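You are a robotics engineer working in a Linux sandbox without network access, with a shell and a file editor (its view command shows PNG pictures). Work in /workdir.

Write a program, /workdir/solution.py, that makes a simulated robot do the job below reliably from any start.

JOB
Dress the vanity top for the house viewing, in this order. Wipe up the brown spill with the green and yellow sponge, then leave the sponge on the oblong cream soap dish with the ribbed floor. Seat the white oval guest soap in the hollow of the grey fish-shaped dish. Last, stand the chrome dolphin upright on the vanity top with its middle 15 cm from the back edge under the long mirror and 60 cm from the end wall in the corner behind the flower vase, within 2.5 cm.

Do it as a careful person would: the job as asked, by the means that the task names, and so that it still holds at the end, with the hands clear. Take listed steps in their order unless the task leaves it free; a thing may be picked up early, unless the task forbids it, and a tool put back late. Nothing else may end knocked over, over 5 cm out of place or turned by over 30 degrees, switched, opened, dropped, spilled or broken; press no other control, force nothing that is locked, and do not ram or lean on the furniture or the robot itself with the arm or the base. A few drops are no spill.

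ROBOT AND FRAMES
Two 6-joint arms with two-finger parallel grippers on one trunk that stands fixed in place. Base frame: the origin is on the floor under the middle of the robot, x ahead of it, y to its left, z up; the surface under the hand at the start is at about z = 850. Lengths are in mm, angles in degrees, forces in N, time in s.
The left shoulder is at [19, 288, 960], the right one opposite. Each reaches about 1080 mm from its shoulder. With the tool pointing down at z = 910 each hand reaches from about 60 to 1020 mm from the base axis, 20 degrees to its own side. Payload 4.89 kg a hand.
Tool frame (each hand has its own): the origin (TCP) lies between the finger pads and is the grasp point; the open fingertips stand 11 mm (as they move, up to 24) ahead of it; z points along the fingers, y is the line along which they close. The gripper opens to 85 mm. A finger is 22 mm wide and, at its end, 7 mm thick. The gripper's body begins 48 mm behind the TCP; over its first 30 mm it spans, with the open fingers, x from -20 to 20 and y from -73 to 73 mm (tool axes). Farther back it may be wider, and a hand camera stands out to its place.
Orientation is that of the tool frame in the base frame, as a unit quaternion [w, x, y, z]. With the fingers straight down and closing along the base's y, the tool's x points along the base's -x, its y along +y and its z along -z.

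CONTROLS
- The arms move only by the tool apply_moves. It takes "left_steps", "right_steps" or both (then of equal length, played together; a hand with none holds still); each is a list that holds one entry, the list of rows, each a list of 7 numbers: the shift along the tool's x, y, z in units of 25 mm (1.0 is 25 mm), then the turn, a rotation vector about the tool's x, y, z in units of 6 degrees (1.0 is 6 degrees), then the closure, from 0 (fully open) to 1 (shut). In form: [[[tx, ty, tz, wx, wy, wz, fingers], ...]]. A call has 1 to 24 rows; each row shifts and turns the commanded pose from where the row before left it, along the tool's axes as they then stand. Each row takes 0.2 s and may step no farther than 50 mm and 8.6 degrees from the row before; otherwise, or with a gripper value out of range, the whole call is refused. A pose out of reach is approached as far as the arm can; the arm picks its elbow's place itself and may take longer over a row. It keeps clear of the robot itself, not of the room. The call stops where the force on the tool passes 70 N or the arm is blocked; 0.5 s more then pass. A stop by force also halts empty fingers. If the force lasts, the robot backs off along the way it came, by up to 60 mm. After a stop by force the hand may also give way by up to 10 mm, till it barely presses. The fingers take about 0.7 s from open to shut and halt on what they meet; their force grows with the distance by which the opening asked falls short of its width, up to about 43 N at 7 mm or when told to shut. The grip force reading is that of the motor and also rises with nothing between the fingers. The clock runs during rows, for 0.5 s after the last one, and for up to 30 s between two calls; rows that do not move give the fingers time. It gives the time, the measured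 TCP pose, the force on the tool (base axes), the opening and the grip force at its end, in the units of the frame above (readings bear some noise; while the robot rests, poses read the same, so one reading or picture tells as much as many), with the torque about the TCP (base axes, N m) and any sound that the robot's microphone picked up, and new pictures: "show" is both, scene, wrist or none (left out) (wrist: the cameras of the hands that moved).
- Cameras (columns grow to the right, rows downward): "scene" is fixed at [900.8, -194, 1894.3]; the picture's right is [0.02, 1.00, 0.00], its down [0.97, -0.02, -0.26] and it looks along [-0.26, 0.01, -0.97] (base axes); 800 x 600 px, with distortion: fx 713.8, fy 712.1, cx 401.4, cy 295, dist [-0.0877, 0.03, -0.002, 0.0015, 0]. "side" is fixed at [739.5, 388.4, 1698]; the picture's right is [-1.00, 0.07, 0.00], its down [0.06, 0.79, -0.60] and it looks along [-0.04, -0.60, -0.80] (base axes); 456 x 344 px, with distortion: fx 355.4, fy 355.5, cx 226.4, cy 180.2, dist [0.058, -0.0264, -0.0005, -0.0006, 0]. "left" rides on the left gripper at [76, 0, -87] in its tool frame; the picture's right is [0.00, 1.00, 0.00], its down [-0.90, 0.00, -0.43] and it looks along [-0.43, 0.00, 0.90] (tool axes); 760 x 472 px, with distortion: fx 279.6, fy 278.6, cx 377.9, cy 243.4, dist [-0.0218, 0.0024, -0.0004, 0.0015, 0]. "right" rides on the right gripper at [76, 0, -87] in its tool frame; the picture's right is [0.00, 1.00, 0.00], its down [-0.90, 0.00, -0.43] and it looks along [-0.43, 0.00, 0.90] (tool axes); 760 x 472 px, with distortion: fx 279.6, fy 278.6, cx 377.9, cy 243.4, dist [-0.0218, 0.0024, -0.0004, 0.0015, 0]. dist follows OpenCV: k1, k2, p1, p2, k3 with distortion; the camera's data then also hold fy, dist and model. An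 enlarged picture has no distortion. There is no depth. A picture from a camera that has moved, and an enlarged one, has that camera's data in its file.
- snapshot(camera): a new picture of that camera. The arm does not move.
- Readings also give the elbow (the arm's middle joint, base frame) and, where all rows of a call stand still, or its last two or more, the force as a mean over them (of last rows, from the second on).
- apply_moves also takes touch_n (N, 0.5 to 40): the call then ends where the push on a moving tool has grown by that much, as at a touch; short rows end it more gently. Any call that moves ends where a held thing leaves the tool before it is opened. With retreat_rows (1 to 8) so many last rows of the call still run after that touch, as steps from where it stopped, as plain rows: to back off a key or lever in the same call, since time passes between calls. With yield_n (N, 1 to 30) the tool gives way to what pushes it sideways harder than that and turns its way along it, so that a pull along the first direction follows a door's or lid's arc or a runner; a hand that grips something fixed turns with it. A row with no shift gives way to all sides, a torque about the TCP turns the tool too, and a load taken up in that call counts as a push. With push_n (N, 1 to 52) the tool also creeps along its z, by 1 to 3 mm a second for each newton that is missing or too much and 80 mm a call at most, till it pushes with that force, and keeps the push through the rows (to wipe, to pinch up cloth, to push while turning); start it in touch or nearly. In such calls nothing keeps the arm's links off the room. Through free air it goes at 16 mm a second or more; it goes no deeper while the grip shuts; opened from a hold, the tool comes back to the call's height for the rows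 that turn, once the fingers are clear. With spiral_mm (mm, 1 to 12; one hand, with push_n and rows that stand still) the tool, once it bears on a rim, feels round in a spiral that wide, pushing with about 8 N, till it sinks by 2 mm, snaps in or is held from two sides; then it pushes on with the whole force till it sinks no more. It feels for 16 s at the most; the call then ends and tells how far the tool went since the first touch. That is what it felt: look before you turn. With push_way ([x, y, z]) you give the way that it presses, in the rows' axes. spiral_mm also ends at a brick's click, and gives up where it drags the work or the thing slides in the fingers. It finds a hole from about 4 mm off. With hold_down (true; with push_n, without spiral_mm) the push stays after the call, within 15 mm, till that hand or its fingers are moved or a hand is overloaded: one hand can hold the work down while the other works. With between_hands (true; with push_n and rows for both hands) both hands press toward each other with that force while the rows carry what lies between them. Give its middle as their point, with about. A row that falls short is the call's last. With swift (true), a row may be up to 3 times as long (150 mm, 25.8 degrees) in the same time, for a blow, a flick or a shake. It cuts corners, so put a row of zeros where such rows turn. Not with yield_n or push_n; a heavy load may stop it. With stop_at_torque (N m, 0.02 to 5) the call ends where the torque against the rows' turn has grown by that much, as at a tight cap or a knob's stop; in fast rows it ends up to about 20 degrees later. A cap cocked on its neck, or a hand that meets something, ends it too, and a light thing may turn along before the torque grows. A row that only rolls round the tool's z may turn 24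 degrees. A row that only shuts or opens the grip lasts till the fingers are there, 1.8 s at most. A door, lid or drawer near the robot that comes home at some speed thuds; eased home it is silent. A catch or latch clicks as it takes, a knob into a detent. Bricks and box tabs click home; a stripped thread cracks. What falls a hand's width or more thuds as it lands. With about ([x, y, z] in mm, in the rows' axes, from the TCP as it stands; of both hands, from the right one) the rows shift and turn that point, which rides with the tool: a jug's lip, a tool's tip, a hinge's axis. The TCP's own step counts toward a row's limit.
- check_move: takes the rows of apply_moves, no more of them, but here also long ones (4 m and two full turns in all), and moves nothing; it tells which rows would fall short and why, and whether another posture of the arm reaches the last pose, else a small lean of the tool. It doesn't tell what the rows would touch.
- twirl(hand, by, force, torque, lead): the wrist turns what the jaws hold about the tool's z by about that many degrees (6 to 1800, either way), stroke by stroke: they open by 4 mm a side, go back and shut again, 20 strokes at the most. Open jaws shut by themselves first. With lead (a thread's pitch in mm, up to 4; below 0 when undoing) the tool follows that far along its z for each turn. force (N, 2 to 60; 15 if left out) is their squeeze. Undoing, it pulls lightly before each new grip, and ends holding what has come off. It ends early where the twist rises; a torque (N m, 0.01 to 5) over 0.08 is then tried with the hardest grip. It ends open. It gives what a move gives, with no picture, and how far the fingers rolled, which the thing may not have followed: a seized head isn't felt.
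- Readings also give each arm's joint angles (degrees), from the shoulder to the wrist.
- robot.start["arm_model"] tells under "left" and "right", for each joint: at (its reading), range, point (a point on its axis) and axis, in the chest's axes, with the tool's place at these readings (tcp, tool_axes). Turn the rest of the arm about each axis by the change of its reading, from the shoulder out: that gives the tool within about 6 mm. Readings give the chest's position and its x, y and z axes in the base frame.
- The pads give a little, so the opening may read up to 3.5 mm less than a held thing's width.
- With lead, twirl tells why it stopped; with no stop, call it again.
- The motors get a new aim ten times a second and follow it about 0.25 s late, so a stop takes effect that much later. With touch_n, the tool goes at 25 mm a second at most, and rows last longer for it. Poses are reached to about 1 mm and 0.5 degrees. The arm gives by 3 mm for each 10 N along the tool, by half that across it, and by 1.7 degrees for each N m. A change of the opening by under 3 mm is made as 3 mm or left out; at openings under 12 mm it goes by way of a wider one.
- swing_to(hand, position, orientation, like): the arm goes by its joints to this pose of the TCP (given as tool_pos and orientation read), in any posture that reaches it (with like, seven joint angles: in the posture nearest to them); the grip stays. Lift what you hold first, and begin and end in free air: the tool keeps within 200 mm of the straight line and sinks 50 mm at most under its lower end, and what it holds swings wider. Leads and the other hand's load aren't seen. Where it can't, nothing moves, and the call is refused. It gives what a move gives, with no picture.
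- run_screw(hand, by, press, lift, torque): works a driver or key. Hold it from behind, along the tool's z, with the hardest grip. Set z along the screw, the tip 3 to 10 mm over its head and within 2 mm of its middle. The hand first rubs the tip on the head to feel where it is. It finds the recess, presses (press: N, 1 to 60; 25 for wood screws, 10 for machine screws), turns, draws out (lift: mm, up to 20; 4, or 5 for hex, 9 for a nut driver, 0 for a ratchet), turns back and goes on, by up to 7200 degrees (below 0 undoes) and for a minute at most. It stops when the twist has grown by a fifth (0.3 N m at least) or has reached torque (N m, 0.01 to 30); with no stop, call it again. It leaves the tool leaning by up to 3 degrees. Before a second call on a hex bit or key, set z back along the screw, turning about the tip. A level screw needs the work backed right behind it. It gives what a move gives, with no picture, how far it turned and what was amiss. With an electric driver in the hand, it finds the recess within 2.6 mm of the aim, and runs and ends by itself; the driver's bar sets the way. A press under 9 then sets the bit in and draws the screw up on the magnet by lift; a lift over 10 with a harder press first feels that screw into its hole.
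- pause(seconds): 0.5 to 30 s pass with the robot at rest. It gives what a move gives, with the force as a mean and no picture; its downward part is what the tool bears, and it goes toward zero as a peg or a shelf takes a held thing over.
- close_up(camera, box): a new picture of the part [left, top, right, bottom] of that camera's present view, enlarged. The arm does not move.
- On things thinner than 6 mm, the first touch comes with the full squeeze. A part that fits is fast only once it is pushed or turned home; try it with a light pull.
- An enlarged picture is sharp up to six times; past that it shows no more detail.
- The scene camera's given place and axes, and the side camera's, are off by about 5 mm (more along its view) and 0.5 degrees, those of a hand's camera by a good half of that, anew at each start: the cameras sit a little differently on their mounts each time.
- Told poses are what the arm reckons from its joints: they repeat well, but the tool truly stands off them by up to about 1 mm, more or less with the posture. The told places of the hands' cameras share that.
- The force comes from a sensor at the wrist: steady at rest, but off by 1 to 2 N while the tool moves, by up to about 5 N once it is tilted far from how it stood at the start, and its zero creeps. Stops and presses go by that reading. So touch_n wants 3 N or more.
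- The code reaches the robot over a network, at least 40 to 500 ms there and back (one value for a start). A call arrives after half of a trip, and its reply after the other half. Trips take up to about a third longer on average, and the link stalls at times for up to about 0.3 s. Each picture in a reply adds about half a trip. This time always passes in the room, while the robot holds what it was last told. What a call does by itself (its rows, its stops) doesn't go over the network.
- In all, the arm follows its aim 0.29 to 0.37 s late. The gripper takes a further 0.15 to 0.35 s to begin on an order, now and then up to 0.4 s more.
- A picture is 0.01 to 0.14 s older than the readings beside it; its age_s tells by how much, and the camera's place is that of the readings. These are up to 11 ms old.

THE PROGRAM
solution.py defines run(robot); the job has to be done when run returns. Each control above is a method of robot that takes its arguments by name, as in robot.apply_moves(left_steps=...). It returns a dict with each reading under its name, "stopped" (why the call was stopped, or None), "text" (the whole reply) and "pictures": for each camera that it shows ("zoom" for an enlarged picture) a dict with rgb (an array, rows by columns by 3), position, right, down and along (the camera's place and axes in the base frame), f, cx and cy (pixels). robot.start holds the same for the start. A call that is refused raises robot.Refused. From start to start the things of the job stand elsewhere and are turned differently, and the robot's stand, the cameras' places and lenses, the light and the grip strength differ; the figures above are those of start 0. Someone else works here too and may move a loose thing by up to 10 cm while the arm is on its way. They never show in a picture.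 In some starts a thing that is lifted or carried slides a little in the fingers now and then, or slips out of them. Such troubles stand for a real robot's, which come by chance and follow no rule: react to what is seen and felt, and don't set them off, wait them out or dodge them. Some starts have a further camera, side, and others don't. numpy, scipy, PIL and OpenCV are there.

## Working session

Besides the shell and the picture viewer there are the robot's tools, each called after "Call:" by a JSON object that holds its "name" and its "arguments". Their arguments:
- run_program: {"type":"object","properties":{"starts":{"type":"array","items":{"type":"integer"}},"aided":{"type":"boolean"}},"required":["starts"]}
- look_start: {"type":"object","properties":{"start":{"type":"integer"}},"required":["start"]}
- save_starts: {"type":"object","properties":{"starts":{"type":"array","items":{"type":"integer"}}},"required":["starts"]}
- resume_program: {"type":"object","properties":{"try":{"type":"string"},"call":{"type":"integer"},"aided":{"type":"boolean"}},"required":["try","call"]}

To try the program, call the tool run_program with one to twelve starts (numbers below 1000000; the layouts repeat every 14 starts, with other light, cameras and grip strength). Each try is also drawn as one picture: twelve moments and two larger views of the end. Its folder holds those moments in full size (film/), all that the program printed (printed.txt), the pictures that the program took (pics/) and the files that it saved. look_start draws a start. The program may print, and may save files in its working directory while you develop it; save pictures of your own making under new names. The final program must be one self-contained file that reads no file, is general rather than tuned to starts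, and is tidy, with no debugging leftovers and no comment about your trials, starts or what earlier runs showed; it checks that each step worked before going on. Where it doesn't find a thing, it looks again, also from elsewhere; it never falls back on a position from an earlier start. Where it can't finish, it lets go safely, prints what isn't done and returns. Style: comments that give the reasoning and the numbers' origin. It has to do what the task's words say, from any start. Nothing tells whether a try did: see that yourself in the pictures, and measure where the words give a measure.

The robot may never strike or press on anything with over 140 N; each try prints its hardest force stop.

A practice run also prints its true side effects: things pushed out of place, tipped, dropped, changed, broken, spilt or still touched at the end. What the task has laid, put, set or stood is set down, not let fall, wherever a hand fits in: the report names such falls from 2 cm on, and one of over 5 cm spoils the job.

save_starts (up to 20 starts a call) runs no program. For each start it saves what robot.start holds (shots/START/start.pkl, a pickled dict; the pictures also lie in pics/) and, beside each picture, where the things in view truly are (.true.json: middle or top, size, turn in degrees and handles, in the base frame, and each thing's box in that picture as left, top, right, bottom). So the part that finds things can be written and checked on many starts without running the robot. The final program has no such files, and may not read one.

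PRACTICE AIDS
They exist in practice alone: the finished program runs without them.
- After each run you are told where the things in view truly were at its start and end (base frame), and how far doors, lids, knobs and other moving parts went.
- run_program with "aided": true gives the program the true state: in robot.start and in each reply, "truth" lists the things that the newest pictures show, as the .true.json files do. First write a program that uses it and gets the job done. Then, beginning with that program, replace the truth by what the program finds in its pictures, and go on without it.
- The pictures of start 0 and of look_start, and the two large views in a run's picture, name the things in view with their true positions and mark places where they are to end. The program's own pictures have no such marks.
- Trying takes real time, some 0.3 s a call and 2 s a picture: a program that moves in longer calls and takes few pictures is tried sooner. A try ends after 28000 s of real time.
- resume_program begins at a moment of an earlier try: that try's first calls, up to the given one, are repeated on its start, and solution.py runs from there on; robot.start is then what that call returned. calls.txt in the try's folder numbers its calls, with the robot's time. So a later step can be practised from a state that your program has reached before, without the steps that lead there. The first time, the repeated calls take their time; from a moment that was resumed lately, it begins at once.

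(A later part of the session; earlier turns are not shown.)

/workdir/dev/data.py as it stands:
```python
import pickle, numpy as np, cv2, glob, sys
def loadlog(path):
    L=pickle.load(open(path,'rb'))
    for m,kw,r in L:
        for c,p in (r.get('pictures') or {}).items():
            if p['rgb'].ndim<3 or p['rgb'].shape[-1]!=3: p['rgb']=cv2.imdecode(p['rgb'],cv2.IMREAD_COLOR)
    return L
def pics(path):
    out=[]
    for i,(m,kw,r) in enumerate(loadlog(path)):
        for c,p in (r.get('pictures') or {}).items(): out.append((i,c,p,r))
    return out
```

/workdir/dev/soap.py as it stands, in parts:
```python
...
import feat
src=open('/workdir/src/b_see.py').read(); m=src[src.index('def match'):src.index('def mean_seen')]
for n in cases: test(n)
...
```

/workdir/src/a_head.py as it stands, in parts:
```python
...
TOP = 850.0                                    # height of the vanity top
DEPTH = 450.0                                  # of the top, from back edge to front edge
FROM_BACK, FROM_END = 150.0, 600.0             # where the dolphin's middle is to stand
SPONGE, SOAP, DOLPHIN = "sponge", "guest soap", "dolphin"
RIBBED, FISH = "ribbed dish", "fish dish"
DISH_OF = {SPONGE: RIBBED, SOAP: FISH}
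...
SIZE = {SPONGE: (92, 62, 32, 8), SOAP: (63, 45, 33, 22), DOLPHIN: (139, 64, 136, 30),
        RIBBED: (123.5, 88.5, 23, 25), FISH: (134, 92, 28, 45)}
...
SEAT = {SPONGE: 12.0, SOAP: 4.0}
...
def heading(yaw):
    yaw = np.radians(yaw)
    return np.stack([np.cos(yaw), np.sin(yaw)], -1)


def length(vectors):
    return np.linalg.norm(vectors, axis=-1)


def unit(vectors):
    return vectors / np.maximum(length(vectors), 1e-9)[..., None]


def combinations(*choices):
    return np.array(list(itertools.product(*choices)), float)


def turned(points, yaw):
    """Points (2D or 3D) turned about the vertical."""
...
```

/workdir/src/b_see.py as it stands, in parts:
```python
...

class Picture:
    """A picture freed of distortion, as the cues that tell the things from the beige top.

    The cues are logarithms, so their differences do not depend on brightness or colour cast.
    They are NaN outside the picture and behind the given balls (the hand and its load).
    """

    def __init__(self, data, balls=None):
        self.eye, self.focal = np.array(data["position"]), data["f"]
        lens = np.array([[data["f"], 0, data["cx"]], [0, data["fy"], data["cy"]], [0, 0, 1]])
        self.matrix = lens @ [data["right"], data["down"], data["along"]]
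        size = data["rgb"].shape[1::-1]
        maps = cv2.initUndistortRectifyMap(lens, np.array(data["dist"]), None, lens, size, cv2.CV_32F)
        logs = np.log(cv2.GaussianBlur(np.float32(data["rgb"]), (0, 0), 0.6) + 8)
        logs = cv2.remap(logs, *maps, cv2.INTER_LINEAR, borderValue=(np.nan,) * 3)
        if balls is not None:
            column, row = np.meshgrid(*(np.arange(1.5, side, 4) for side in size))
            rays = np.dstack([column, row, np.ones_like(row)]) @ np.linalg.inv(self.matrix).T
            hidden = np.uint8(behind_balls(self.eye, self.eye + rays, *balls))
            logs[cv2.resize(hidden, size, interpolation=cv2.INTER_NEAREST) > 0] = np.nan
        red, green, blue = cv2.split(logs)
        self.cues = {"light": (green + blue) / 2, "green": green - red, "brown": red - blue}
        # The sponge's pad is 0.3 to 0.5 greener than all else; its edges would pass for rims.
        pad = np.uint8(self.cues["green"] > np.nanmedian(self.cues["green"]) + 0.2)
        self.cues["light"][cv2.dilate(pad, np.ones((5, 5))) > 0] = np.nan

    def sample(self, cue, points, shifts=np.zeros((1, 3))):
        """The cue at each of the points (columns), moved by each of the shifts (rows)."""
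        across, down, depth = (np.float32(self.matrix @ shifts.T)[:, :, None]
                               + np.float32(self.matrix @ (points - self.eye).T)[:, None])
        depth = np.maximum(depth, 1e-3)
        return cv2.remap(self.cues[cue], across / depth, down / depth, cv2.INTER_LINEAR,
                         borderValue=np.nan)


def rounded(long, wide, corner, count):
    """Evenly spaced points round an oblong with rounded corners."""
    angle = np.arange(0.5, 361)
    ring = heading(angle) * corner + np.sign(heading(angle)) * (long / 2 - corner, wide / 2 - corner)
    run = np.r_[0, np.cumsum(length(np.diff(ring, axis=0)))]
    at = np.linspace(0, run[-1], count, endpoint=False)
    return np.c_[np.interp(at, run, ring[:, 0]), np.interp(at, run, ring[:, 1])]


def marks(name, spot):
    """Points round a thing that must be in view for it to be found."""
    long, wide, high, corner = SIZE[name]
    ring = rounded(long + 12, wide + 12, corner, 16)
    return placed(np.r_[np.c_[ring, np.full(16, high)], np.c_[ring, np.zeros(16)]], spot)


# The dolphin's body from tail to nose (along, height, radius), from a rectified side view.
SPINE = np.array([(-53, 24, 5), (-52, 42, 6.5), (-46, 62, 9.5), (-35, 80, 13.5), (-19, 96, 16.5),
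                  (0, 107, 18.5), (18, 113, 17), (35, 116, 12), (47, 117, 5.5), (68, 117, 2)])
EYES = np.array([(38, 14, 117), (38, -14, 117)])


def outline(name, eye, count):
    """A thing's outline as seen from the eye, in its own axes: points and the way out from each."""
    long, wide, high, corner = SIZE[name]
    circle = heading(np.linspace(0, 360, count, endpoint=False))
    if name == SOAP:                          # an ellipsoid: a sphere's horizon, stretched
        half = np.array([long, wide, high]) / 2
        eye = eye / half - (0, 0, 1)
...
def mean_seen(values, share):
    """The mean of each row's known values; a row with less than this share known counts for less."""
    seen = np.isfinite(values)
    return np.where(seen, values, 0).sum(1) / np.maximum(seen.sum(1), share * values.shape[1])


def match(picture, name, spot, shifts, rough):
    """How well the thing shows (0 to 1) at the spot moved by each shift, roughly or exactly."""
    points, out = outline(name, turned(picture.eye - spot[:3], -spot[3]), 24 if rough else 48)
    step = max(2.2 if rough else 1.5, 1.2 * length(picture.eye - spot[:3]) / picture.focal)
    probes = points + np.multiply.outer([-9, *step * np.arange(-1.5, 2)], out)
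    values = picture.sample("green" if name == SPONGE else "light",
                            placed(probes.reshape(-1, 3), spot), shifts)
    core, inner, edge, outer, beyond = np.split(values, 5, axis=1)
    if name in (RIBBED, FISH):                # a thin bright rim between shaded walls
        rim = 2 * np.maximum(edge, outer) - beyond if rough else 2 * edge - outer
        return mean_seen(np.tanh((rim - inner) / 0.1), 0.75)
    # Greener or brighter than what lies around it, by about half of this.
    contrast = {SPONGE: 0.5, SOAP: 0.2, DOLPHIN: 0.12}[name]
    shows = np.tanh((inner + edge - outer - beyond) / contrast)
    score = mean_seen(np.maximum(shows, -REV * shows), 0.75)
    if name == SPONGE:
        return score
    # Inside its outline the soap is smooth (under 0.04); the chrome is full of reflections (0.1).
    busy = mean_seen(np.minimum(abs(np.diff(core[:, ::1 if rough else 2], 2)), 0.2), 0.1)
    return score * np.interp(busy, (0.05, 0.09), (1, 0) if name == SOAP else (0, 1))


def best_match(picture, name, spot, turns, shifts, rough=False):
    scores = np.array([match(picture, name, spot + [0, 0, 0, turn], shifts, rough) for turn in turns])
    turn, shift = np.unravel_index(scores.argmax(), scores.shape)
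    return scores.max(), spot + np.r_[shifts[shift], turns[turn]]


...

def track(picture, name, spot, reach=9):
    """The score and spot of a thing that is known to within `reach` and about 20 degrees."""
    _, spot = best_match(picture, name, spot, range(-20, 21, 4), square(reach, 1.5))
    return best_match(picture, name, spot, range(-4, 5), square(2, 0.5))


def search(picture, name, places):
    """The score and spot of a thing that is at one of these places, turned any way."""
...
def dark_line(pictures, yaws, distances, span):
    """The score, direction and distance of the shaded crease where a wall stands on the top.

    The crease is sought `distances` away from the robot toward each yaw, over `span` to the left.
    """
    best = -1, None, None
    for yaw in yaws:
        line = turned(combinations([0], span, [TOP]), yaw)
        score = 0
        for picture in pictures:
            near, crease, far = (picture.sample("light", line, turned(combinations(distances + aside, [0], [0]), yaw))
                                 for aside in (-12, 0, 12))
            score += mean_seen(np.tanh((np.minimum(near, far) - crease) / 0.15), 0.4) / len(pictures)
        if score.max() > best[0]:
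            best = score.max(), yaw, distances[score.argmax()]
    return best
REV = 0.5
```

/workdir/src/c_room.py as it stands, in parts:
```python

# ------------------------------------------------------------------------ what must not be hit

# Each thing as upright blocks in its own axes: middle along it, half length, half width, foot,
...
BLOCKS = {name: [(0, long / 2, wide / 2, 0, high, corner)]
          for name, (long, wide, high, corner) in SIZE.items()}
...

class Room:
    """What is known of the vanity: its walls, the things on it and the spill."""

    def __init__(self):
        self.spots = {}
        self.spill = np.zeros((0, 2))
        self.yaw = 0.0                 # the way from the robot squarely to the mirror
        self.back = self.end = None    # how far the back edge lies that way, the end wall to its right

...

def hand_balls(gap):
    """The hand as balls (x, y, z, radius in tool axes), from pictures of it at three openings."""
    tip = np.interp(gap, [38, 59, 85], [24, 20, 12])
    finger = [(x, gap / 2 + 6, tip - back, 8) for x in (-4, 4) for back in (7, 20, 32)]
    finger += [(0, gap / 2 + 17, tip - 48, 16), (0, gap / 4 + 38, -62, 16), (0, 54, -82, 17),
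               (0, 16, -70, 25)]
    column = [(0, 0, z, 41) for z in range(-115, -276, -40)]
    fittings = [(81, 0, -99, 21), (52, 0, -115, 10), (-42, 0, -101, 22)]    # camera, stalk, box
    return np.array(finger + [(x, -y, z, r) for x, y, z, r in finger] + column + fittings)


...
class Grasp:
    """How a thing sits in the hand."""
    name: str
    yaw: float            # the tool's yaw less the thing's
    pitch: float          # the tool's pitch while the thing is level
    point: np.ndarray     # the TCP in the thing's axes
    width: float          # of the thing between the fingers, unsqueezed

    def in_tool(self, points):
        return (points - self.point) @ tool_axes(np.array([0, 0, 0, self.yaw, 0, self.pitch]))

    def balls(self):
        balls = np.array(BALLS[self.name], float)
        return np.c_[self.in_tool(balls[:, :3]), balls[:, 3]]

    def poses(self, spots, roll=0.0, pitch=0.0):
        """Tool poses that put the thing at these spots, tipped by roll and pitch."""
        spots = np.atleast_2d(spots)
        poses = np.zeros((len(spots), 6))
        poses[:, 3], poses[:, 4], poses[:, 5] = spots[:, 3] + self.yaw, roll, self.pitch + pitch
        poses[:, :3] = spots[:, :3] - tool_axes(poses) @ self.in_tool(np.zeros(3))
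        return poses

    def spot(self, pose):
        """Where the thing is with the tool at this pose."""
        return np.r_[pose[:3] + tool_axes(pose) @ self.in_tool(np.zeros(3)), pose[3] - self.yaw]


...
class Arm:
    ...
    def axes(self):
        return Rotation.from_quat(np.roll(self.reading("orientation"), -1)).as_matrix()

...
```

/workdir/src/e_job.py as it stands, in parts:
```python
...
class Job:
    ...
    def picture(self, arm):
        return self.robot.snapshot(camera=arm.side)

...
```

```bash
cd /workdir && cat src/e_job.py src/z_aided.py dev/fing.py dev/ev.py
```

```text
# ------------------------------------------------------------------------------------- the job

class Job:
    def __init__(self, robot):
        self.robot, self.room = robot, Room()
        self.left, self.right = self.arms = Arm(robot, "left"), Arm(robot, "right")
        self.wiped = False

    # --- moving

    def go(self, arm, goal, spare=()):
        """Moves through free air, and checks that hand and load have arrived."""
        path = plan_route(self.room, arm, goal, spare)
        if path is None:
            raise Mishap(f"the {arm.side} hand has no clear way")
        why = arm.follow(path, step=22 if arm.grasp else 32)
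        self.check_hold(arm)
        if why or effort(arm.pose, goal) > 10:
            raise Mishap(f"the {arm.side} hand did not arrive: {why}")

    def check_hold(self, arm):
        pass

    def park(self, arm):
        """High over the floor on the arm's own side: out of the other arm's way and out of view."""
        goal = np.array([480, arm.base[1] * 1.1, 1180, 0, 0, 0])
        if effort(arm.pose, goal) > 20:
            self.go(arm, goal)

    def view(self, arm, points, near, subject=None):
        """Takes a picture of the points from a good place close to the pose `near`."""
        for pose in plan_view(self.room, arm, points, near, subject)[:6]:
            if plan_route(self.room, arm, pose):
                self.go(arm, pose)
                return self.picture(arm)
        raise Mishap(f"the {arm.side} hand finds no place to look from")

    def picture(self, arm):
        return self.robot.snapshot(camera=arm.side)

    def target(self, name):
        room = self.room
        if name == DOLPHIN:
            return np.r_[room.at(FROM_BACK, FROM_END), TOP, room.spots[DOLPHIN][3]]
        return raised_spot(room.spots[DISH_OF[name]], SEAT[name])

    def pick(self, name, spill=()):
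        room = self.room
        for _ in range(4):
            arm, grasp = plan_grasp(room, self.arms, name, self.target(name), spill)
            print("grasp", arm.side, grasp)
            self.park(self.left if arm is self.right else self.right)
            arm.closure = 1 - opening(grasp) / 85
            near = arm.unwound(grasp.poses(room.spots[name]))[0]
            if self.follow_up(self.view(arm, marks(name, room.spots[name]), raised(near, 30), name), name) > 15:
                continue
            pose = arm.unwound(grasp.poses(room.spots[name]))[0]
            self.go(arm, raised(pose, rise_for(grasp)), (name,))
            if self.follow_up(self.picture(arm), name) < 6:
                break
        else:
            raise Mishap(f"the {name} does not keep still")
        arm.follow([pose], step=10, touch_n=5)
        if effort(arm.pose, pose) > 5:
            raise Mishap(f"the fingers met something on the way down to the {name}")
        arm.set_gap(HANDLING[name].squeeze)
        print("gripped", arm.gap, arm.reading("finger_force"))
        arm.grasp = grasp
        why = arm.follow([raised(pose, HANDLING[name].hover)], step=10)
        print("lifted", why, arm.gap, arm.reading("finger_force"))
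        if why:
            raise Mishap(why)
        return arm

    def wipe(self, arm):
        room = self.room
        for _ in range(3):
            ends, cost = plan_wipe(room, arm, arm.grasp, room.spill)
            print("wipe", np.round(ends), cost)
            if effort(arm.pose, ends[1]) < effort(arm.pose, ends[0]):
                ends = ends[::-1]
            self.go(arm, raised(ends[0], 18))
            arm.follow([raised(ends[0], -12)], step=10, touch_n=3)
            ends[:, 2] = arm.pose[2]
            print("touch", arm.pose)
            why = arm.follow([ends[1], ends[0]] * 2, step=22, push_n=6, push_way=list(map(float, -arm.axes[2])))
            print("wiped", why, arm.pose, arm.gap, arm.reading("finger_force"), arm.reading("contact_force"))
            arm.follow([raised(arm.pose, 40)], step=15)
            ring = np.c_[room.spill.mean(0) + 45 * heading(np.arange(0, 360, 20)), np.full(18, TOP)]
            self.view(arm, ring, arm.pose)
            self.wiped = True
            break

    def put(self, arm):
        room, grasp = self.room, arm.grasp
        name, dish, hover = grasp.name, DISH_OF.get(grasp.name), HANDLING[grasp.name].hover
        for _ in range(3):
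            pose, cost = plan_release(room, arm, grasp, self.target(name))
            print("release", np.round(pose), cost)
            if cost >= NO_WAY:
                raise Mishap(f"with this grip the {name} cannot be put in its place")
            above = raised(pose, hover - SEAT.get(name, 0) + 0.5 * abs(pose[4]))
            if dish is None or self.follow_up(self.view(arm, marks(dish, room.spots[dish]), above, dish), dish) < 4:
                break
        self.go(arm, above, (dish,))
        self.picture(arm)
        why = arm.follow([raised(pose, -12)], step=10, touch_n=3.5)
        print("down", why and why[:60], np.round(arm.pose - pose, 1), arm.gap, arm.reading("finger_force"), arm.reading("contact_force"))
        room.spots[name] = grasp.spot(arm.pose)
        arm.set_gap(grasp.width + (30 if name == DOLPHIN else 9))
        arm.grasp = None
        arm.follow([raised(arm.pose, rise_for(grasp))], step=12)
        self.follow_up(self.view(arm, marks(name, room.spots[name]), arm.pose, name), name)

    def deliver(self, name):
        for _ in range(3):
            try:
                arm = self.pick(name, self.room.spill if not self.wiped else ())
                if not self.wiped:
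                    self.wipe(arm)
                self.put(arm)
                return
            except Mishap as mishap:
                print("MISHAP", mishap, [a.reply["text"] for a in self.arms if a.grasp])
                for arm in self.arms:
                    if arm.grasp:
                        self.picture(arm)
                        self.robot.snapshot(camera="scene")
                        arm.set_gap(85)
                        arm.follow([raised(arm.pose, 60)])
                        arm.grasp = None
                self.follow_up(self.robot.snapshot(camera="scene"), name)


def raised_spot(spot, by):
    return spot + [0, 0, by, 0]


def run(robot):
    job = Job(robot)
    job.survey()
    for name in (SPONGE, SOAP, DOLPHIN):
        job.deliver(name)
    for arm in job.arms:
        job.park(arm)

# ---- development harness
import pickle
NAMES = {"sponge": SPONGE, "guest soap": SOAP, "chrome dolphin": DOLPHIN, "soap dish": RIBBED, "spa dish": FISH}
def true_spots(things):
    out = {}
    for t in things:
        n = NAMES.get(t["name"])
        if n == SPONGE:
            k = np.array(t["corners"]); e = max([k[1]-k[0]+k[2]-k[3], k[2]-k[1]+k[3]-k[0]], key=lambda v: np.hypot(*v[:2]))
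            out[n] = np.r_[t["centre"][:2], t["centre"][2]-16, np.degrees(np.arctan2(e[1], e[0]))]
        elif n == FISH: out[n] = np.r_[t["top"][:2], t["top"][2]-4, t["yaw"]]
        elif n: out[n] = np.r_[t["centre"][:2], t["foot_top_z"][0], t["yaw"]]
    return out

class Recorder:
    def __init__(s, robot):
        s.robot, s.start, s.Refused, s.log, s.known = robot, robot.start, robot.Refused, [], {}
        s.note("start", {}, robot.start)
    def note(s, name, kw, r):
        r2 = dict(r)
        r2["pictures"] = {c: {**p, "rgb": cv2.imencode(".png", np.ascontiguousarray(p["rgb"]))[1]} for c, p in (r.get("pictures") or {}).items()}
        s.log.append((name, kw, r2))
        for n, spot in true_spots(r.get("truth") or []).items():
            if n in s.known and length(spot[:3]-s.known[n][:3]) > 4:
                print("   [truth] call", len(s.log)-1, n, np.round(s.known[n]), "->", np.round(spot))
            s.known[n] = spot
    def __getattr__(s, name):
        def call(**kw):
            r = getattr(s.robot, name)(**kw); s.note(name, kw, r); return r
        return call

def survey(self):
    T = {t["name"]: t for t in self.robot.start["truth"]}
    v = T["vanity top"]["top"]
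    self.room.spots = true_spots(self.robot.start["truth"])
    self.room.back, self.room.end = v[0]+250, 850-v[1]
    p = self.robot.start["pictures"]["scene"]
    xs, ys = np.meshgrid(np.arange(v[0]-190, v[0]+200, 2.), np.arange(v[1]-100, v[1]+200, 2.), indexing="ij")
    X = np.stack([xs, ys, 0*xs+TOP], -1)-p["position"]
    uv = cv2.projectPoints((X @ np.array([p["right"], p["down"], p["along"]]).T).reshape(-1, 3), np.zeros(3), np.zeros(3), np.array([[p["f"], 0, p["cx"]], [0, p["fy"], p["cy"]], [0, 0, 1]]), p["dist"])[0].reshape(*xs.shape, 2).astype(np.float32)
    im = np.log(cv2.remap(np.ascontiguousarray(p["rgb"]), uv[..., 0], uv[..., 1], 1)+5.)
    c = im[..., 0]-im[..., 2]; m = (c-np.median(c) > 0.2) & (self.room.distance(np.stack([xs, ys, 0*xs+TOP], -1), [SPONGE, DOLPHIN]) > 30)
    n, lab, st, _ = cv2.connectedComponentsWithStats(m.astype(np.uint8)); m = lab == 1+st[1:, 4].argmax()
    self.room.spill = np.c_[xs[m], ys[m]]
    print("spill", self.room.spill.mean(0), m.sum()*4)
    self.go(self.left, np.array([540., 110, 1260, 0, 0, 12])); self.go(self.right, np.array([540., -420, 1260, 0, 0, 12]))
    self.picture(self.left); self.picture(self.right)
    self.go(self.right, np.r_[self.room.at(480, 290), 1130, 0, 0, 0]); self.picture(self.right)

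def follow_up(self, reply, name):
    T = true_spots(reply["truth"])
    moved = 0
    for n in T:
        d = length((T[n]-self.room.spots[n])[:2])
        if n == name: moved = d
        if not any(a.grasp and a.grasp.name == n for a in self.arms): self.room.spots[n] = T[n]
    return moved
Job.survey, Job.follow_up = survey, follow_up
_run = run
def run(robot):
    rec = Recorder(robot)
    try: _run(rec)
    finally: pickle.dump(rec.log, open("log.pkl", "wb"))
from calib import *
def mount_error(picture, tcp, axes, gap, x=11,y0=1.7,y1=7,zb=-26):
    edges=[((x,y0,z),(0,1,0)) for z in range(-24,8,2)]+[((x,y1,z),(0,-1,0)) for z in range(-24,-8,2)]+[((x,y,zb),(0,0,1)) for y in np.linspace(y0+1,y1-1,12)]
    pts,way=np.array(edges,float).transpose(1,0,2); pts[:,1]+=gap/2
    pts,way=(np.r_[a,a*(1,-1,1)]@axes.T for a in(pts,way))
    shift=np.zeros(3)
    for reach,step in((12,.8),(1.2,.15)):
        sh=shift+S.combinations(*[np.arange(-reach,reach+.01,step)]*3)
        d=picture.sample('light',tcp+pts+step*way*.8+.2*way,sh)-picture.sample('light',tcp+pts-step*way*.8-.2*way,sh)
        sc=np.nanmean(np.tanh(d/.8),1); shift=sh[sc.argmax()]
    return -shift@axes, sc.max()
if __name__=='__main__':
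  C=pickle.load(open('calib.pkl','rb')); R_=[]
  for s in range(2,14):
    d=pickle.load(open(f'../shots/{s}/start.pkl','rb'))
    for c in('left','right'):
        p=d['pictures'][c]; P=np.array(d[c+'_tool_pos']); R=quat_R(d[c+'_orientation'])
        e,sc=mount_error(S.Picture(p),P,R,d[c+'_finger_gap'])
        e2,_=mount_error(S.Picture(fix(p,C[f'006_start{s}'][c])),P,R,d[c+'_finger_gap'])
        A=np.array([p['right'],p['down'],p['along']])
        print(s,c,np.round(A@R@e,1),'%.2f'%sc,np.round(C[f'006_start{s}'][c],2),'resid (tool)',np.round(e2,1)); R_.append(e2)
  print(np.mean(R_,0),np.std(R_,0))
import sys, glob, pickle, os, time, numpy as np, cv2
from data import loadlog
from base import quat_R
def build(parts=('a_head','b_see','c_room')):
    import types
    m=types.ModuleType('S'); sys.modules['S']=m
    exec(compile(''.join(open(f'/workdir/src/{p}.py').read() for p in parts),'S','exec'),m.__dict__)
    return m
S=build()
NAMES={"sponge":S.SPONGE,"guest soap":S.SOAP,"chrome dolphin":S.DOLPHIN,"soap dish":S.RIBBED,"spa dish":S.FISH}
def true_spots(things):
    out={}
    for t in things:
        n=NAMES.get(t["name"])
        if n==S.SPONGE:
            k=np.array(t["corners"]); e=max([k[1]-k[0]+k[2]-k[3],k[2]-k[1]+k[3]-k[0]],key=lambda v:np.hypot(*v[:2]))
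            out[n]=np.r_[t["centre"][:2],t["centre"][2]-16,np.degrees(np.arctan2(e[1],e[0]))]
        elif n==S.FISH: out[n]=np.r_[t["top"][:2],t["top"][2]-4,t["yaw"]]
        elif n==S.SOAP: out[n]=np.r_[t["centre"][:2],t["centre"][2]-17,t["yaw"]]
        elif n: out[n]=np.r_[t["centre"][:2],t["foot_top_z"][0],t["yaw"]]
    return out
def samples(path):
    """yield (tag, camera, data, balls, truth spots, held, vanity)"""
    L=loadlog(path); known={}; v=None
    for i,(m,kw,r) in enumerate(L):
        if 'left_tool_pos' in r: rd=r
        known={**known,**true_spots(r.get('truth') or [])}
        for t in r.get('truth') or []:
            if t['name']=='vanity top': v=np.array(t['top'])
        for c,p in (r.get('pictures') or {}).items():
            balls=None; held=None; p['_rd']={k:x for k,x in rd.items() if k!='pictures'}
            if c in('left','right'):
                P=np.array(rd[c+'_tool_pos']); R=quat_R(rd[c+'_orientation']); b=S.hand_balls(rd[c+'_finger_gap'])
                C,rad=P+b[:,:3]@R.T,b[:,3]
                for n in (S.SPONGE,S.SOAP,S.DOLPHIN):
                    if rd[c+'_finger_force']>3 and rd[c+'_finger_gap']<66 and np.linalg.norm(known[n][:2]-P[:2])<40 and known[n][2]>858:
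                        held=n; bb=np.array(S.BALLS[n],float); C=np.r_[C,S.placed(bb[:,:3],known[n])]; rad=np.r_[rad,bb[:,3]]
                balls=(C,rad+1)
            yield (f"{path.split('/')[-2]}:{i}",c,p,balls,dict(known),held,v)
def shots(s):
    d=pickle.load(open(f'/workdir/shots/{s}/start.pkl','rb'))
    import json
    T=[t for f in glob.glob(f'/workdir/shots/{s}/pics/*.true.json') for t in json.load(open(f))['things']]
    v=[np.array(t['top']) for t in T if t['name']=='vanity top'][0]
    for c,p in d['pictures'].items():
        balls=None; p['_rd']={k:x for k,x in d.items() if k!='pictures'}
        if c in('left','right'):
            P=np.array(d[c+'_tool_pos']); R=quat_R(d[c+'_orientation']); b=S.hand_balls(85); balls=(P+b[:,:3]@R.T,b[:,3]+1)
        yield (f'shot{s}',c,p,balls,true_spots(T),None,v)
def draw(pic,rgb,name,spot,col=(255,0,0),k=1):
    pts,out=S.outline(name,S.turned(pic.eye-spot[:3],-spot[3]),48)
    h=(S.placed(pts,spot)-pic.eye)@pic.matrix.T
    for u,v,w in h:
        if w>1: cv2.circle(rgb,(int((u/w+.5)*k*16-8),int((v/w+.5)*k*16-8)),12,col,-1,cv2.LINE_AA,4)
def show(pic,p,k=1):
    K=np.array([[p['f'],0,p['cx']],[0,p['fy'],p['cy']],[0,0,1]])
    im=cv2.undistort(np.ascontiguousarray(p['rgb']),K,np.array(p['dist']))
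    im[np.isnan(pic.cues['light']),2]=160
    return cv2.resize(im,None,fx=k,fy=k,interpolation=cv2.INTER_CUBIC)

def corrected(items):
    """apply the finger calibration (from the first picture of each hand)"""
    from fing import mount_error
    off={}
    for tag,c,p,balls,T,held,v in items:
        if c in('left','right'):
            A=np.array([p['right'],p['down'],p['along']])
            if c not in off:
                d=p['_rd']; R=quat_R(d[c+'_orientation'])
                off[c]=A@R@mount_error(S.Picture(p),np.array(d[c+'_tool_pos']),R,d[c+'_finger_gap'])[0]
            p=dict(p); p['position']=np.array(p['position'])+off[c]@A
        yield tag,c,p,balls,T,held,v
```

```bash
cd /workdir && cat dev/prof.py dev/walls.py dev/fake.py dev/data.py dev/look.py dev/calib.py; ls runs; ls runs/006_start10 runs/006_start10/pics | head -80
```

```text
from ev import *
import collections
items=pickle.load(open('items.pkl','rb'))
cases=collections.defaultdict(list)
for tag,c,p,balls,T,held,v in items:
    pic=None
    for n,sp in T.items():
        if n==held: continue
        d=p['position']-sp[:3]; dist=np.linalg.norm(d)
        if d[2]/dist<0.6: continue
        pic=pic or S.Picture(p,balls)
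        pts,out=S.outline(n,S.turned(d,-sp[3]),48)
        if np.isfinite(pic.sample('light',S.placed(pts,sp))).mean()<0.8: continue
        if n in(S.RIBBED,S.FISH) and any(np.linalg.norm(T[k][:2]-sp[:2])<30 for k in (S.SPONGE,S.SOAP) if k in T and k!=held): continue
        if n==S.SOAP and tag in('006_start10:%d'%i for i in range(36,50)): continue
        cases[n].append((tag,'scene' if c=='scene' else 'far' if dist>350 else 'near',pic,sp))
    if pic: pic.cues.pop('brown')
def test(n,mode):
    res=collections.defaultdict(list); rng=np.random.default_rng(0)
    for tag,kind,pic,sp in cases[n]:
        sc,f=S.track(pic,n,sp+np.r_[rng.uniform(-5,5,2),0,rng.uniform(-10,10)],24 if kind=='scene' else 12) if mode=='track' else S.search(pic,n,sp[:3]+np.r_[rng.uniform(-2,2,2),0]+S.square(60,mode))
        e=f-sp; e[3]=S.wrap(e[3],360 if n==S.DOLPHIN else 180); res[kind].append((*e,sc,tag))
    for k in sorted(res):
        a=np.array([r[:5] for r in res[k]]); d=np.hypot(a[:,0],a[:,1])
        print('  ',n,k,len(a),'dist med %.1f p90 %.1f max %.1f'%(np.median(d),np.percentile(d,90),d.max()),'yaw p90 %.1f max %.1f'%(np.percentile(abs(a[:,3]),90),abs(a[:,3]).max()),'score min %.2f p10 %.2f med %.2f'%(a[:,4].min(),np.percentile(a[:,4],10),np.median(a[:,4])), res[k][d.argmax()][5],res[k][a[:,4].argmin()][5])
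    return res
if __name__=='__main__':
    for n in cases: test(n,'track')
from ev import *
items=pickle.load(open('items.pkl','rb'))
for s in range(2,14):
    I=[x for x in items if x[0].startswith(f'006_start{s}:') and x[1]!='scene']; v=I[0][6]
    P={(x[0].split(':')[1],x[1]):S.Picture(x[2],x[3]) for x in I}
    t=time.time()
    ov=[P['3','left'],P['4','right']]
    b=S.dark_line(ov,np.arange(-10,10.1,.5),np.arange(750,1250,2.),np.arange(-600,300,10))
    b2=S.dark_line(ov,np.arange(-10,10.1,.5),np.r_[np.arange(750,b[2]-25,2.),np.arange(b[2]+25,1400,2.)],np.arange(-600,300,10))
    e=S.dark_line(ov[1:],[b[1]-90],np.arange(750,1400,2.),np.arange(b[2]-500,b[2],10))
    e2=S.dark_line(ov[1:],[b[1]-90],np.r_[np.arange(750,e[2]-25,2.),np.arange(e[2]+25,1500,2.)],np.arange(b[2]-500,b[2],10))
    ec=S.dark_line([P['6','right']],[b[1]-90],e[2]+np.arange(-24,25,1.),np.arange(b[2]-500,b[2],10))
    last=list(P.values())[-1]
    bc=S.dark_line([last],[b[1]],b[2]+np.arange(-24,25,1.),np.arange(600-e[2]-150,600-e[2]+150,5))
    goal=S.turned([bc[2]-150,600-ec[2]],b[1])
    print(s,'back %.2f yaw %.1f err %+.0f (2nd %.2f %+.0f) | end %.2f err %+.0f (2nd %.2f %+.0f) | close end %.2f %+.0f back %.2f %+.0f'%(b[0],b[1],b[2]-v[0]-250,b2[0],b2[2]-v[0]-250,e[0],e[2]-850+v[1],e2[0],e2[2]-850+v[1],ec[0],ec[2]-850+v[1],bc[0],bc[2]-v[0]-250),'goal err',np.round(goal-v[:2]-[100,-250]),'%.1fs'%(time.time()-t))
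"""Kinematic stand-in for the robot, to exercise the planners offline (truth-based harness only)."""
import sys, json, pickle, time, numpy as np
sys.path.insert(0,'/workdir')
import solution as S
from scipy.spatial.transform import Rotation as Rot
class Fake:
    class Refused(Exception): pass
    def __init__(s,st):
        s.start=pickle.load(open(f'/workdir/shots/{st}/start.pkl','rb'))
        s.start['truth']=json.load(open(f'/workdir/shots/{st}/pics/000_scene.true.json'))['things']
        s.state={k:v for k,v in s.start.items() if k not in('pictures','arm_model')}
        s.rows=0;s.calls=0;s.pics=0
    def apply_moves(s,left_steps=None,right_steps=None,**kw):
        s.calls+=1
        for h,st in(('left',left_steps),('right',right_steps)):
            if not st: continue
            p=np.array(s.state[h+'_tool_pos']);R=Rot.from_quat(np.roll(s.state[h+'_orientation'],-1))
            assert 1<=len(st[0])<=24
            for r in st[0]:
                s.rows+=1
                assert np.linalg.norm(r[:3])<=2 and np.linalg.norm(r[3:6])<=8.6/6 and 0<=r[6]<=1
                p=p+R.apply(np.array(r[:3])*25);R=R*Rot.from_rotvec(np.array(r[3:6])*6,degrees=True)
            if kw.get('touch_n')==3 or kw.get('touch_n')==3.5: p=p+[0,0,12]
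            s.state=dict(s.state);s.state[h+'_tool_pos']=list(p);s.state[h+'_orientation']=list(np.roll(R.as_quat(),1));s.state[h+'_finger_gap']=max(85*(1-r[6]),40)
        return dict(s.state)
    def snapshot(s,camera): s.pics+=1; return dict(s.state)
if __name__=='__main__':
    import os; os.chdir('/tmp')
    for st in map(int,sys.argv[1:]):
        f=Fake(st);t=time.time();print('=====',st);S.run(f);print('rows',f.rows,'calls',f.calls,'pics',f.pics,'cpu %.1f'%(time.time()-t))
import pickle, numpy as np, cv2, glob, sys
def loadlog(path):
    L=pickle.load(open(path,'rb'))
    for m,kw,r in L:
        for c,p in (r.get('pictures') or {}).items():
            if p['rgb'].ndim<3 or p['rgb'].shape[-1]!=3: p['rgb']=cv2.imdecode(p['rgb'],cv2.IMREAD_COLOR)
    return L
def pics(path):
    out=[]
    for i,(m,kw,r) in enumerate(loadlog(path)):
        for c,p in (r.get('pictures') or {}).items(): out.append((i,c,p,r))
    return out
from ev import *
from montage import montage
items=pickle.load(open('items.pkl','rb'))
def crop(P,p,n,fs,text,size=320):
    f=fs[0]; pts,out=S.outline(n,S.turned(P.eye-f[:3],-f[3]),48)
    h=(S.placed(pts,f)-P.eye)@P.matrix.T; uv=h[:,:2]/h[:,2:]; m=(uv.min(0)+uv.max(0))/2; r=np.ptp(uv,axis=0).max()/2*(2 if n==S.SOAP else 1.4)
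    k=min(6,int(np.ceil(size/2/r))); im=show(P,p,k)
    for f,col in zip(fs,((0,200,0),(255,0,0))): draw(P,im,n,f,col,k=k)
    im=cv2.resize(cv2.getRectSubPix(im,(int(2*r*k),)*2,tuple(map(float,m*k))),(size,size),interpolation=cv2.INTER_AREA)
    cv2.putText(im,text,(5,15),0,.5,(255,0,0),1); return im
if __name__=='__main__':
    ims=[]
    for n,tags in ((S.SOAP,'11:34 9:35 2:34 4:34 10:34 11:32'),(S.RIBBED,'10:22 7:9 12:23'),(S.FISH,'2:39 5:41 13:32'),(S.DOLPHIN,'6:50 3:50 3:48 10:0 2:6 12:61')):
        for t in tags.split():
            tag,c,p,balls,T,held,v=[x for x in items if x[0]=='006_start'+t][0]; P=S.Picture(p,balls)
            f,s=S.find(P,n,[T[n][:3]],24)[0]; s0=S.match(P,n,T[n],S.combinations(*[np.arange(-4,4.1,.5)]*2,[0]),1.5).max()
            ims.append(crop(P,p,n,[T[n],f],f'{t} found {s:.2f} true {s0:.2f}'))
    montage(ims,6,'a.png')
from ev import *
from scipy.optimize import least_squares
from scipy.spatial.transform import Rotation as Rot
H={S.SPONGE:30,S.SOAP:16.5,S.RIBBED:24,S.FISH:29}
def fix(p,x):
    A=np.array([p['right'],p['down'],p['along']]); q=dict(p)
    q['position']=np.array(p['position'])+x[:3]@A
    q['right'],q['down'],q['along']=Rot.from_rotvec(x[3:],degrees=True).as_matrix()@A
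    return q
def calibrate(items):
    obs={}
    for tag,c,p,balls,T,held,v in items:
        if c=='side': continue
        pic=S.Picture(p,balls)
        for n,sp in T.items():
            if n==held or n==S.DOLPHIN or sp[2]>858: continue
            d=pic.eye-sp[:3]; dist=np.linalg.norm(d)
            if d[2]/dist<0.5: continue
            f,sc=S.find(pic,n,[sp[:3]],24 if c=='scene' else 12)[0]
            if sc>0.62: obs.setdefault(c,[]).append((p,f[:3]+[0,0,H[n]],sp[:3]+[0,0,H[n]],n))
    out={}
    for c,O in obs.items():
        def r(x):
            e=[]
            for p,f,t,n in O:
                q=fix(p,x); A=np.array([p['right'],p['down'],p['along']]); B=np.array([q['right'],q['down'],q['along']])
                ray=(A@(f-p['position']))@B; g=q['position']+ray*(t[2]-q['position'][2])/ray[2]; e+=list((g-t)[:2])
            return np.r_[e,x[:3]/(6 if c=='scene' else 3),x[3:]/(.6 if c=='scene' else .35)]
        s=least_squares(r,np.zeros(6),loss='soft_l1'); out[c]=s.x
        print('  ',c,len(O),np.round(s.x,2),'rms before %.1f after %.1f'%(np.sqrt(np.mean(r(np.zeros(6))[:-6]**2)),np.sqrt(np.mean(r(s.x)[:-6]**2))))
    return out
if __name__=='__main__':
    C={}
    for s in range(2,14):
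        print(s); C[f'006_start{s}']=calibrate(samples(f'../runs/006_start{s}/log.pkl'))
    pickle.dump(C,open('calib.pkl','wb'))
002_start9
003_start1
004_start0
005_start1
005_start4
006_start10
006_start11
006_start12
006_start13
006_start2
006_start3
006_start4
006_start5
006_start6
006_start7
006_start8
006_start9
runs/006_start10:
calls.txt
film
film.png
log.pkl
pics
printed.txt
solution.py

runs/006_start10/pics:
000_left.json
000_left.png
000_right.json
000_right.png
000_scene.json
000_scene.png
000_side.json
000_side.png
003_left.json
003_left.png
004_right.json
004_right.png
007_right.json
007_right.png
011_left.json
011_left.png
013_left.json
013_left.png
025_left.json
025_left.png
028_left.json
028_left.png
030_left.json
030_left.png
037_left.json
037_left.png
041_right.json
041_right.png
044_right.json
044_right.png
051_right.json
051_right.png
052_scene.json
052_scene.png
055_scene.json
055_scene.png
057_right.json
057_right.png
059_right.json
059_right.png
066_right.json
066_right.png
068_right.json
068_right.png
074_right.json
074_right.png
077_right.json
077_right.png
079_right.json
079_right.png
086_right.json
086_right.png
092_right.json
092_right.png
```

View /workdir/start0/pics/000_scene.png

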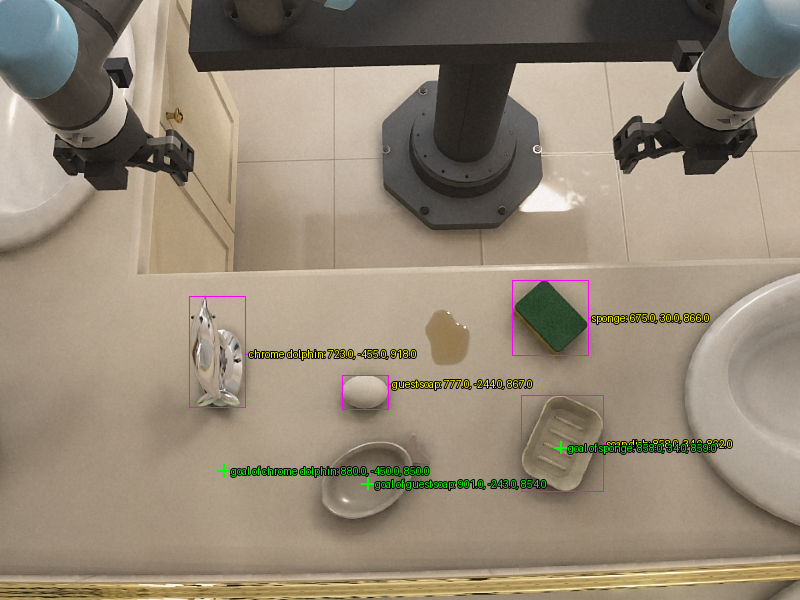

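```bash
cd /workdir && cp -r src src_aided && python - <<'EOF'
import re
p='src/b_see.py'; s=open(p).read()
s=s.replace('REV = 0.5\n','').replace('REV = 0.5','')
s=s.replace('''    shows = np.tanh((inner + edge - outer - beyond) / contrast)
    score = mean_seen(np.maximum(shows, -REV * shows), 0.75)
''','''    shows = np.tanh((inner + edge - outer - beyond) / contrast)
    # Shade and reflections turn an edge round in places; such an edge counts half.
    score = mean_seen(np.maximum(shows, -0.5 * shows), 0.75)
''')
old=s[s.index('class Picture:'):s.index('        size = data["rgb"]')]
s=s.replace(old,'''class Picture:
    """A picture freed of distortion, as the cues that tell the things from the beige top.

    The cues are logarithms, so their differences do not depend on brightness or colour cast.
    They are NaN outside the picture and behind the given balls (the arms and their load).
    `shift` corrects the camera's told place, and `askew` bounds the error of its axes (radians).
    """

    def __init__(self, data, balls=None, shift=0.0, askew=0.0):
        self.eye, self.focal, self.askew = np.add(data["position"], shift), data["f"], askew
        lens = np.array([[data["f"], 0, data["cx"]], [0, data["fy"], data["cy"]], [0, 0, 1]])
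        self.matrix = lens @ [data["right"], data["down"], data["along"]]
''')
s=s.replace('''        maps = cv2.initUndistortRectifyMap(lens, np.array(data["dist"]), None, lens, size, cv2.CV_32F)
''','''        bending = np.array(data["dist"])
        maps = cv2.initUndistortRectifyMap(lens, bending, None, lens, size, cv2.CV_32F)
''')
s=s.replace('''                         borderValue=np.nan)


def rounded''','''                         borderValue=np.nan)

    def doubt(self, spot):
        """How far off a place on the top may be when it is read from this picture."""
        sight = self.eye - spot[:3]
        return 2 + self.askew * (sight @ sight) / sight[2]


def mount_error(picture, tcp, axes, gap):
    """How far a hand's camera sits from its told place, in tool axes.

    Each open finger shows a light strip on its near face (x = 11), 1.7 to 7 mm out from the pad
    and ending at z = -26. The shift that lays these edges on the picture is the error.
    """
    edges = [((11, 1.7, z), (0, 1, 0)) for z in range(-24, 8, 2)]
    edges += [((11, 7, z), (0, -1, 0)) for z in range(-24, -8, 2)]
    edges += [((11, y, -26), (0, 0, 1)) for y in np.linspace(2.7, 6, 12)]
    points, inward = np.array(edges, float).transpose(1, 0, 2)
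    points[:, 1] += gap / 2
    points, inward = (np.r_[one, one * (1, -1, 1)] @ axes.T for one in (points, inward))
    shift = np.zeros(3)
    for reach, step in ((12, 0.8), (1.2, 0.15)):
        shifts = shift + combinations(*[np.arange(-reach, reach + 0.01, step)] * 3)
        strip, beside = (picture.sample("light", tcp + points + aside * inward, shifts)
                         for aside in (0.2 + 0.8 * step, -0.2 - 0.8 * step))
        scores = mean_seen(np.tanh((strip - beside) / 0.8), 1)
        shift = shifts[scores.argmax()]
    return -shift @ axes if scores.max() > 0.3 else np.zeros(3)      # a true fit scores over 0.4


def rounded''')
s=s.replace('''    ring = heading(angle) * corner + np.sign(heading(angle)) * (long / 2 - corner, wide / 2 - corner)
''','''    ring = heading(angle) * corner + np.sign(heading(angle)) * (np.array([long, wide]) / 2 - corner)
''')
s=s.replace('''    """The mean of each row's known values; a row with less than this share known counts for less."""''','''    """The mean of each row's known values; a row with under this share known counts for less."""''')
s=s.replace('''    scores = np.array([match(picture, name, spot + [0, 0, 0, turn], shifts, rough) for turn in turns])
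''','''    scores = np.array([match(picture, name, spot + [0, 0, 0, by], shifts, rough) for by in turns])
''')
s=s.replace('''def track(picture, name, spot, reach=9):
    """The score and spot of a thing that is known to within `reach` and about 20 degrees."""
''','''def track(picture, name, spot, reach=9):
    """The score and spot of a thing that is known to within `reach` and about 20 degrees."""
''')
s=s.replace('''            near, crease, far = (picture.sample("light", line, turned(combinations(distances + aside, [0], [0]), yaw))
                                 for aside in (-12, 0, 12))
''','''            near, crease, far = (
                picture.sample("light", line, turned(np.outer(distances + aside, [1, 0, 0]), yaw))
                for aside in (-18, 0, 18))
''')
s=s.replace('''    best = -1, None, None
''','''    best = -np.inf, None, None
''')
open(p,'w').write(s.rstrip('\n')+'\n')

p='src/c_room.py'; s=open(p).read()
a=s.index('class Room:'); b=s.index('def hand_balls')
s=s[:a]+'''# The score from which a match is the thing itself. The order is that of the search: what is
# easiest to tell goes first, and its place is then ruled out for the others.
SURE = {SPONGE: 0.55, RIBBED: 0.58, FISH: 0.58, SOAP: 0.75, DOLPHIN: 0.62}
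CLOSE_LOOK = 7.0        # a look whose doubt is under this is exact enough to work by
MOVED = 140.0           # how far to search: someone may move a thing by 100 mm


class Room:
    """What is known of the vanity: its walls, the things that stand on it and the spill."""

    def __init__(self):
        self.spots, self.doubts = {}, {}      # a thing in a hand is not listed
        self.spill = None                     # the brown places, on a 2 mm grid
        self.yaw = 0.0                        # the way from the robot squarely to the mirror
        self.back = self.end = None           # the back edge that way, the end wall to its right

    def from_walls(self, points):
        """Distances of points from the back edge and from the end wall."""
        ahead, left = np.moveaxis(turned(points[..., :2], -self.yaw), -1, 0)
        return self.back - ahead, self.end + left

    def at(self, from_back, from_end, height=0.0):
        ahead, left, up = np.broadcast_arrays(self.back - from_back, from_end - self.end, height)
        return turned(np.stack([ahead, left, TOP + up], -1), self.yaw)

    def grid(self, step):
        """Places all over the stretch of the top that lies between the vase and the basin."""
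        return self.at(*np.meshgrid(np.arange(30, DEPTH - 9, step), np.arange(330, 1300, step)))

    def on_top(self, points, margin):
        """Whether points lie this far inside the vanity top, short of the basin."""
        from_back, from_end = self.from_walls(points)
        return (from_back > margin) & (from_back < DEPTH - margin) & (from_end < BASIN - margin)

    def others(self, *spare):
        return [name for name in self.spots if name not in spare]

    def distance(self, points, names):
        """Distance of points from the nearest of these things (below 0 inside)."""
        nearest = np.full(points.shape[:-1], np.inf)
        for name in names:
            spot = self.spots[name]
            x, y, z = np.moveaxis(turned(points - spot[:3], -spot[3]), -1, 0)
            for middle, long, wide, foot, top, corner in BLOCKS[name]:
                flat = np.hypot(np.maximum(abs(x - middle) - long + corner, 0),
                                np.maximum(abs(y) - wide + corner, 0)) - corner
                over = np.maximum(foot - z, z - top)
                outside = np.hypot(np.maximum(flat, 0), np.maximum(over, 0))
                nearest = np.minimum(nearest, outside + np.minimum(np.maximum(flat, over), 0))
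        return nearest

    def clearance(self, centres, radii, spare=()):
        """The least gap between each set of balls and the walls, the vase and the things."""
        gap = self.distance(centres, self.others(*spare))
        if self.back is not None:
            from_back, from_end = self.from_walls(centres)
            height = centres[..., 2] - TOP
            # Above the 170 mm splashback the mirror's frame and a power point stand out.
            wall = np.minimum(from_back, from_end) - np.where(height > 140, 25, 5)
            # The corner belongs to the vase, and from 400 mm up to its flowers as well.
            corner = np.hypot(np.maximum(from_back - 170, 0), np.maximum(from_end - 190, 0))
            gap = np.minimum(gap, np.minimum(wall, corner - np.where(height > 400, 170, 90)))
        return (gap - radii).min(-1)

    def in_sight(self, eyes, points, names, margin=4.0):
        """Whether the sight lines from the eyes to the points pass these things."""
        slope = (eyes - points) / (eyes - points)[..., 2:]
        tallest = max((SIZE[name][2] for name in names), default=0)
        return np.all([self.distance(points + up * slope, names) > margin
                       for up in range(0, tallest + 1, 15)], 0)

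    def shows(self, picture, name):
        """Whether the thing would be well in view if it were still at its spot."""
        spot = self.spots[name]
        points = marks(name, spot)
        seen = np.isfinite(picture.sample("green", points)[0])
        if name != DOLPHIN and DOLPHIN in self.spots:     # the only thing tall enough to hide one
            seen &= self.in_sight(picture.eye, points, [DOLPHIN])
        return seen.mean() > 0.75 and unit(picture.eye - spot[:3])[2] > 0.55

    def dishes_under(self, name, spot):
        """The dishes that a sponge or soap at this spot lies in or on."""
        return [dish for dish in DISH_OF.values() if name in DISH_OF and dish in self.spots
                and self.distance(np.r_[spot[:2], TOP + 10], [dish]) < SIZE[name][1] / 2 - 12]

    def rested(self, name, spot):
        """The spot, at the height of what the thing would rest on there."""
        return np.r_[spot[:2], TOP + (SEAT[name] if self.dishes_under(name, spot) else 0), spot[3]]

    def places_for(self, name, reach):
        """The places within reach of a thing's last spot that no other thing rules out."""
        places = self.grid(4).reshape(-1, 3)
        if name in self.spots:
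            places = places[length((places - self.spots[name][:3])[:, :2]) < reach]
        shared = DISH_OF.values() if name in DISH_OF else DISH_OF if name != DOLPHIN else ()
        return places[self.distance(places + (0, 0, 15), self.others(name, *shared)) > 8]

    def locate(self, picture, name, reach=0.0):
        """Seeks a thing at its last spot and within reach of it, and notes it if it shows."""
        last, found = self.spots.get(name), []
        if last is not None:
            slack = min(self.doubts[name] + picture.doubt(last), 27)
            found.append(track(picture, name, last, slack))
        places = self.places_for(name, reach)
        if len(places):
            found.append(search(picture, name, places))
        score, spot = max(found, key=lambda pair: pair[0])
        rested = self.rested(name, spot)
        if rested[2] != spot[2]:
            score, spot = track(picture, name, rested, 15)
        if score < SURE[name]:
            return False
        # A rough look does not overrule a closer one, unless it shows that the thing has moved.
        doubt = picture.doubt(spot)
        if (last is None or doubt < max(self.doubts[name], CLOSE_LOOK)
                or length(spot[:2] - last[:2]) > doubt + self.doubts[name]):
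            self.spots[name], self.doubts[name] = spot, doubt
        return True

    def stains(self, picture, places):
        """Which places of a grid can be seen, and which of those are brown.

        The spill is 0.4 browner than the top around it, and shadows are up to 0.1 browner.
        """
        brown = picture.sample("brown", np.zeros((1, 3)), places.reshape(-1, 3))
        brown = brown.reshape(places.shape[:-1])
        margin = 4 + picture.doubt(places.mean((0, 1)))
        seen = np.isfinite(brown) & self.in_sight(picture.eye, places, self.others(), margin)
        if not seen.any():
            return seen, seen
        return seen, seen & (brown > np.median(brown[seen]) + 0.17)


'''+s[b:]
s=s.replace('''# ------------------------------------------------------------------------ what must not be hit
''','''# ------------------------------------------------------------------------------------- the map
''')
s=s.replace('''    width: float          # of the thing between the fingers, unsqueezed
''','''    width: float          # of the thing between the fingers, unsqueezed
    origin: np.ndarray = None     # the spot from which it was taken
''')
open(p,'w').write(s)

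p='src/a_head.py'; s=open(p).read()
s=s.replace('''FROM_BACK, FROM_END =''','''BASIN = 1250.0                                 # from the end wall to the rim of the basin
FROM_BACK, FROM_END =''')
open(p,'w').write(s)
EOF
grep -n "remap" src/b_see.py; sed -n 1,200p runs/006_start7/calls.txt | cut -c1-110 | head -40
```

```text
28:        logs = cv2.remap(logs, *maps, cv2.INTER_LINEAR, borderValue=(np.nan,) * 3)
45:        return cv2.remap(self.cues[cue], across / depth, down / depth, cv2.INTER_LINEAR,
1 2.0 s apply_moves
2 3.6 s apply_moves
3 3.8 s snapshot
4 4.0 s snapshot
5 7.6 s apply_moves
6 7.7 s snapshot
7 12.7 s apply_moves
8 16.4 s apply_moves
9 16.5 s snapshot
10 18.2 s apply_moves
11 18.4 s snapshot
12 20.5 s apply_moves
13 22.4 s apply_moves
14 24.0 s apply_moves
15 26.8 s apply_moves
16 28.4 s apply_moves
17 34.1 s apply_moves
18 35.5 s apply_moves
19 38.2 s apply_moves
20 38.3 s snapshot
21 41.3 s apply_moves
22 41.5 s snapshot
23 44.2 s apply_moves
24 44.4 s snapshot
25 46.7 s apply_moves
26 48.3 s apply_moves
27 49.7 s apply_moves
28 52.6 s apply_moves
29 52.7 s snapshot
30 57.8 s apply_moves
31 61.3 s apply_moves
32 61.5 s snapshot
33 63.0 s apply_moves
34 63.2 s snapshot
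35 65.5 s apply_moves
36 67.8 s apply_moves
37 69.6 s apply_moves
38 73.5 s apply_moves
39 73.7 s snapshot
40 76.4 s apply_moves
```

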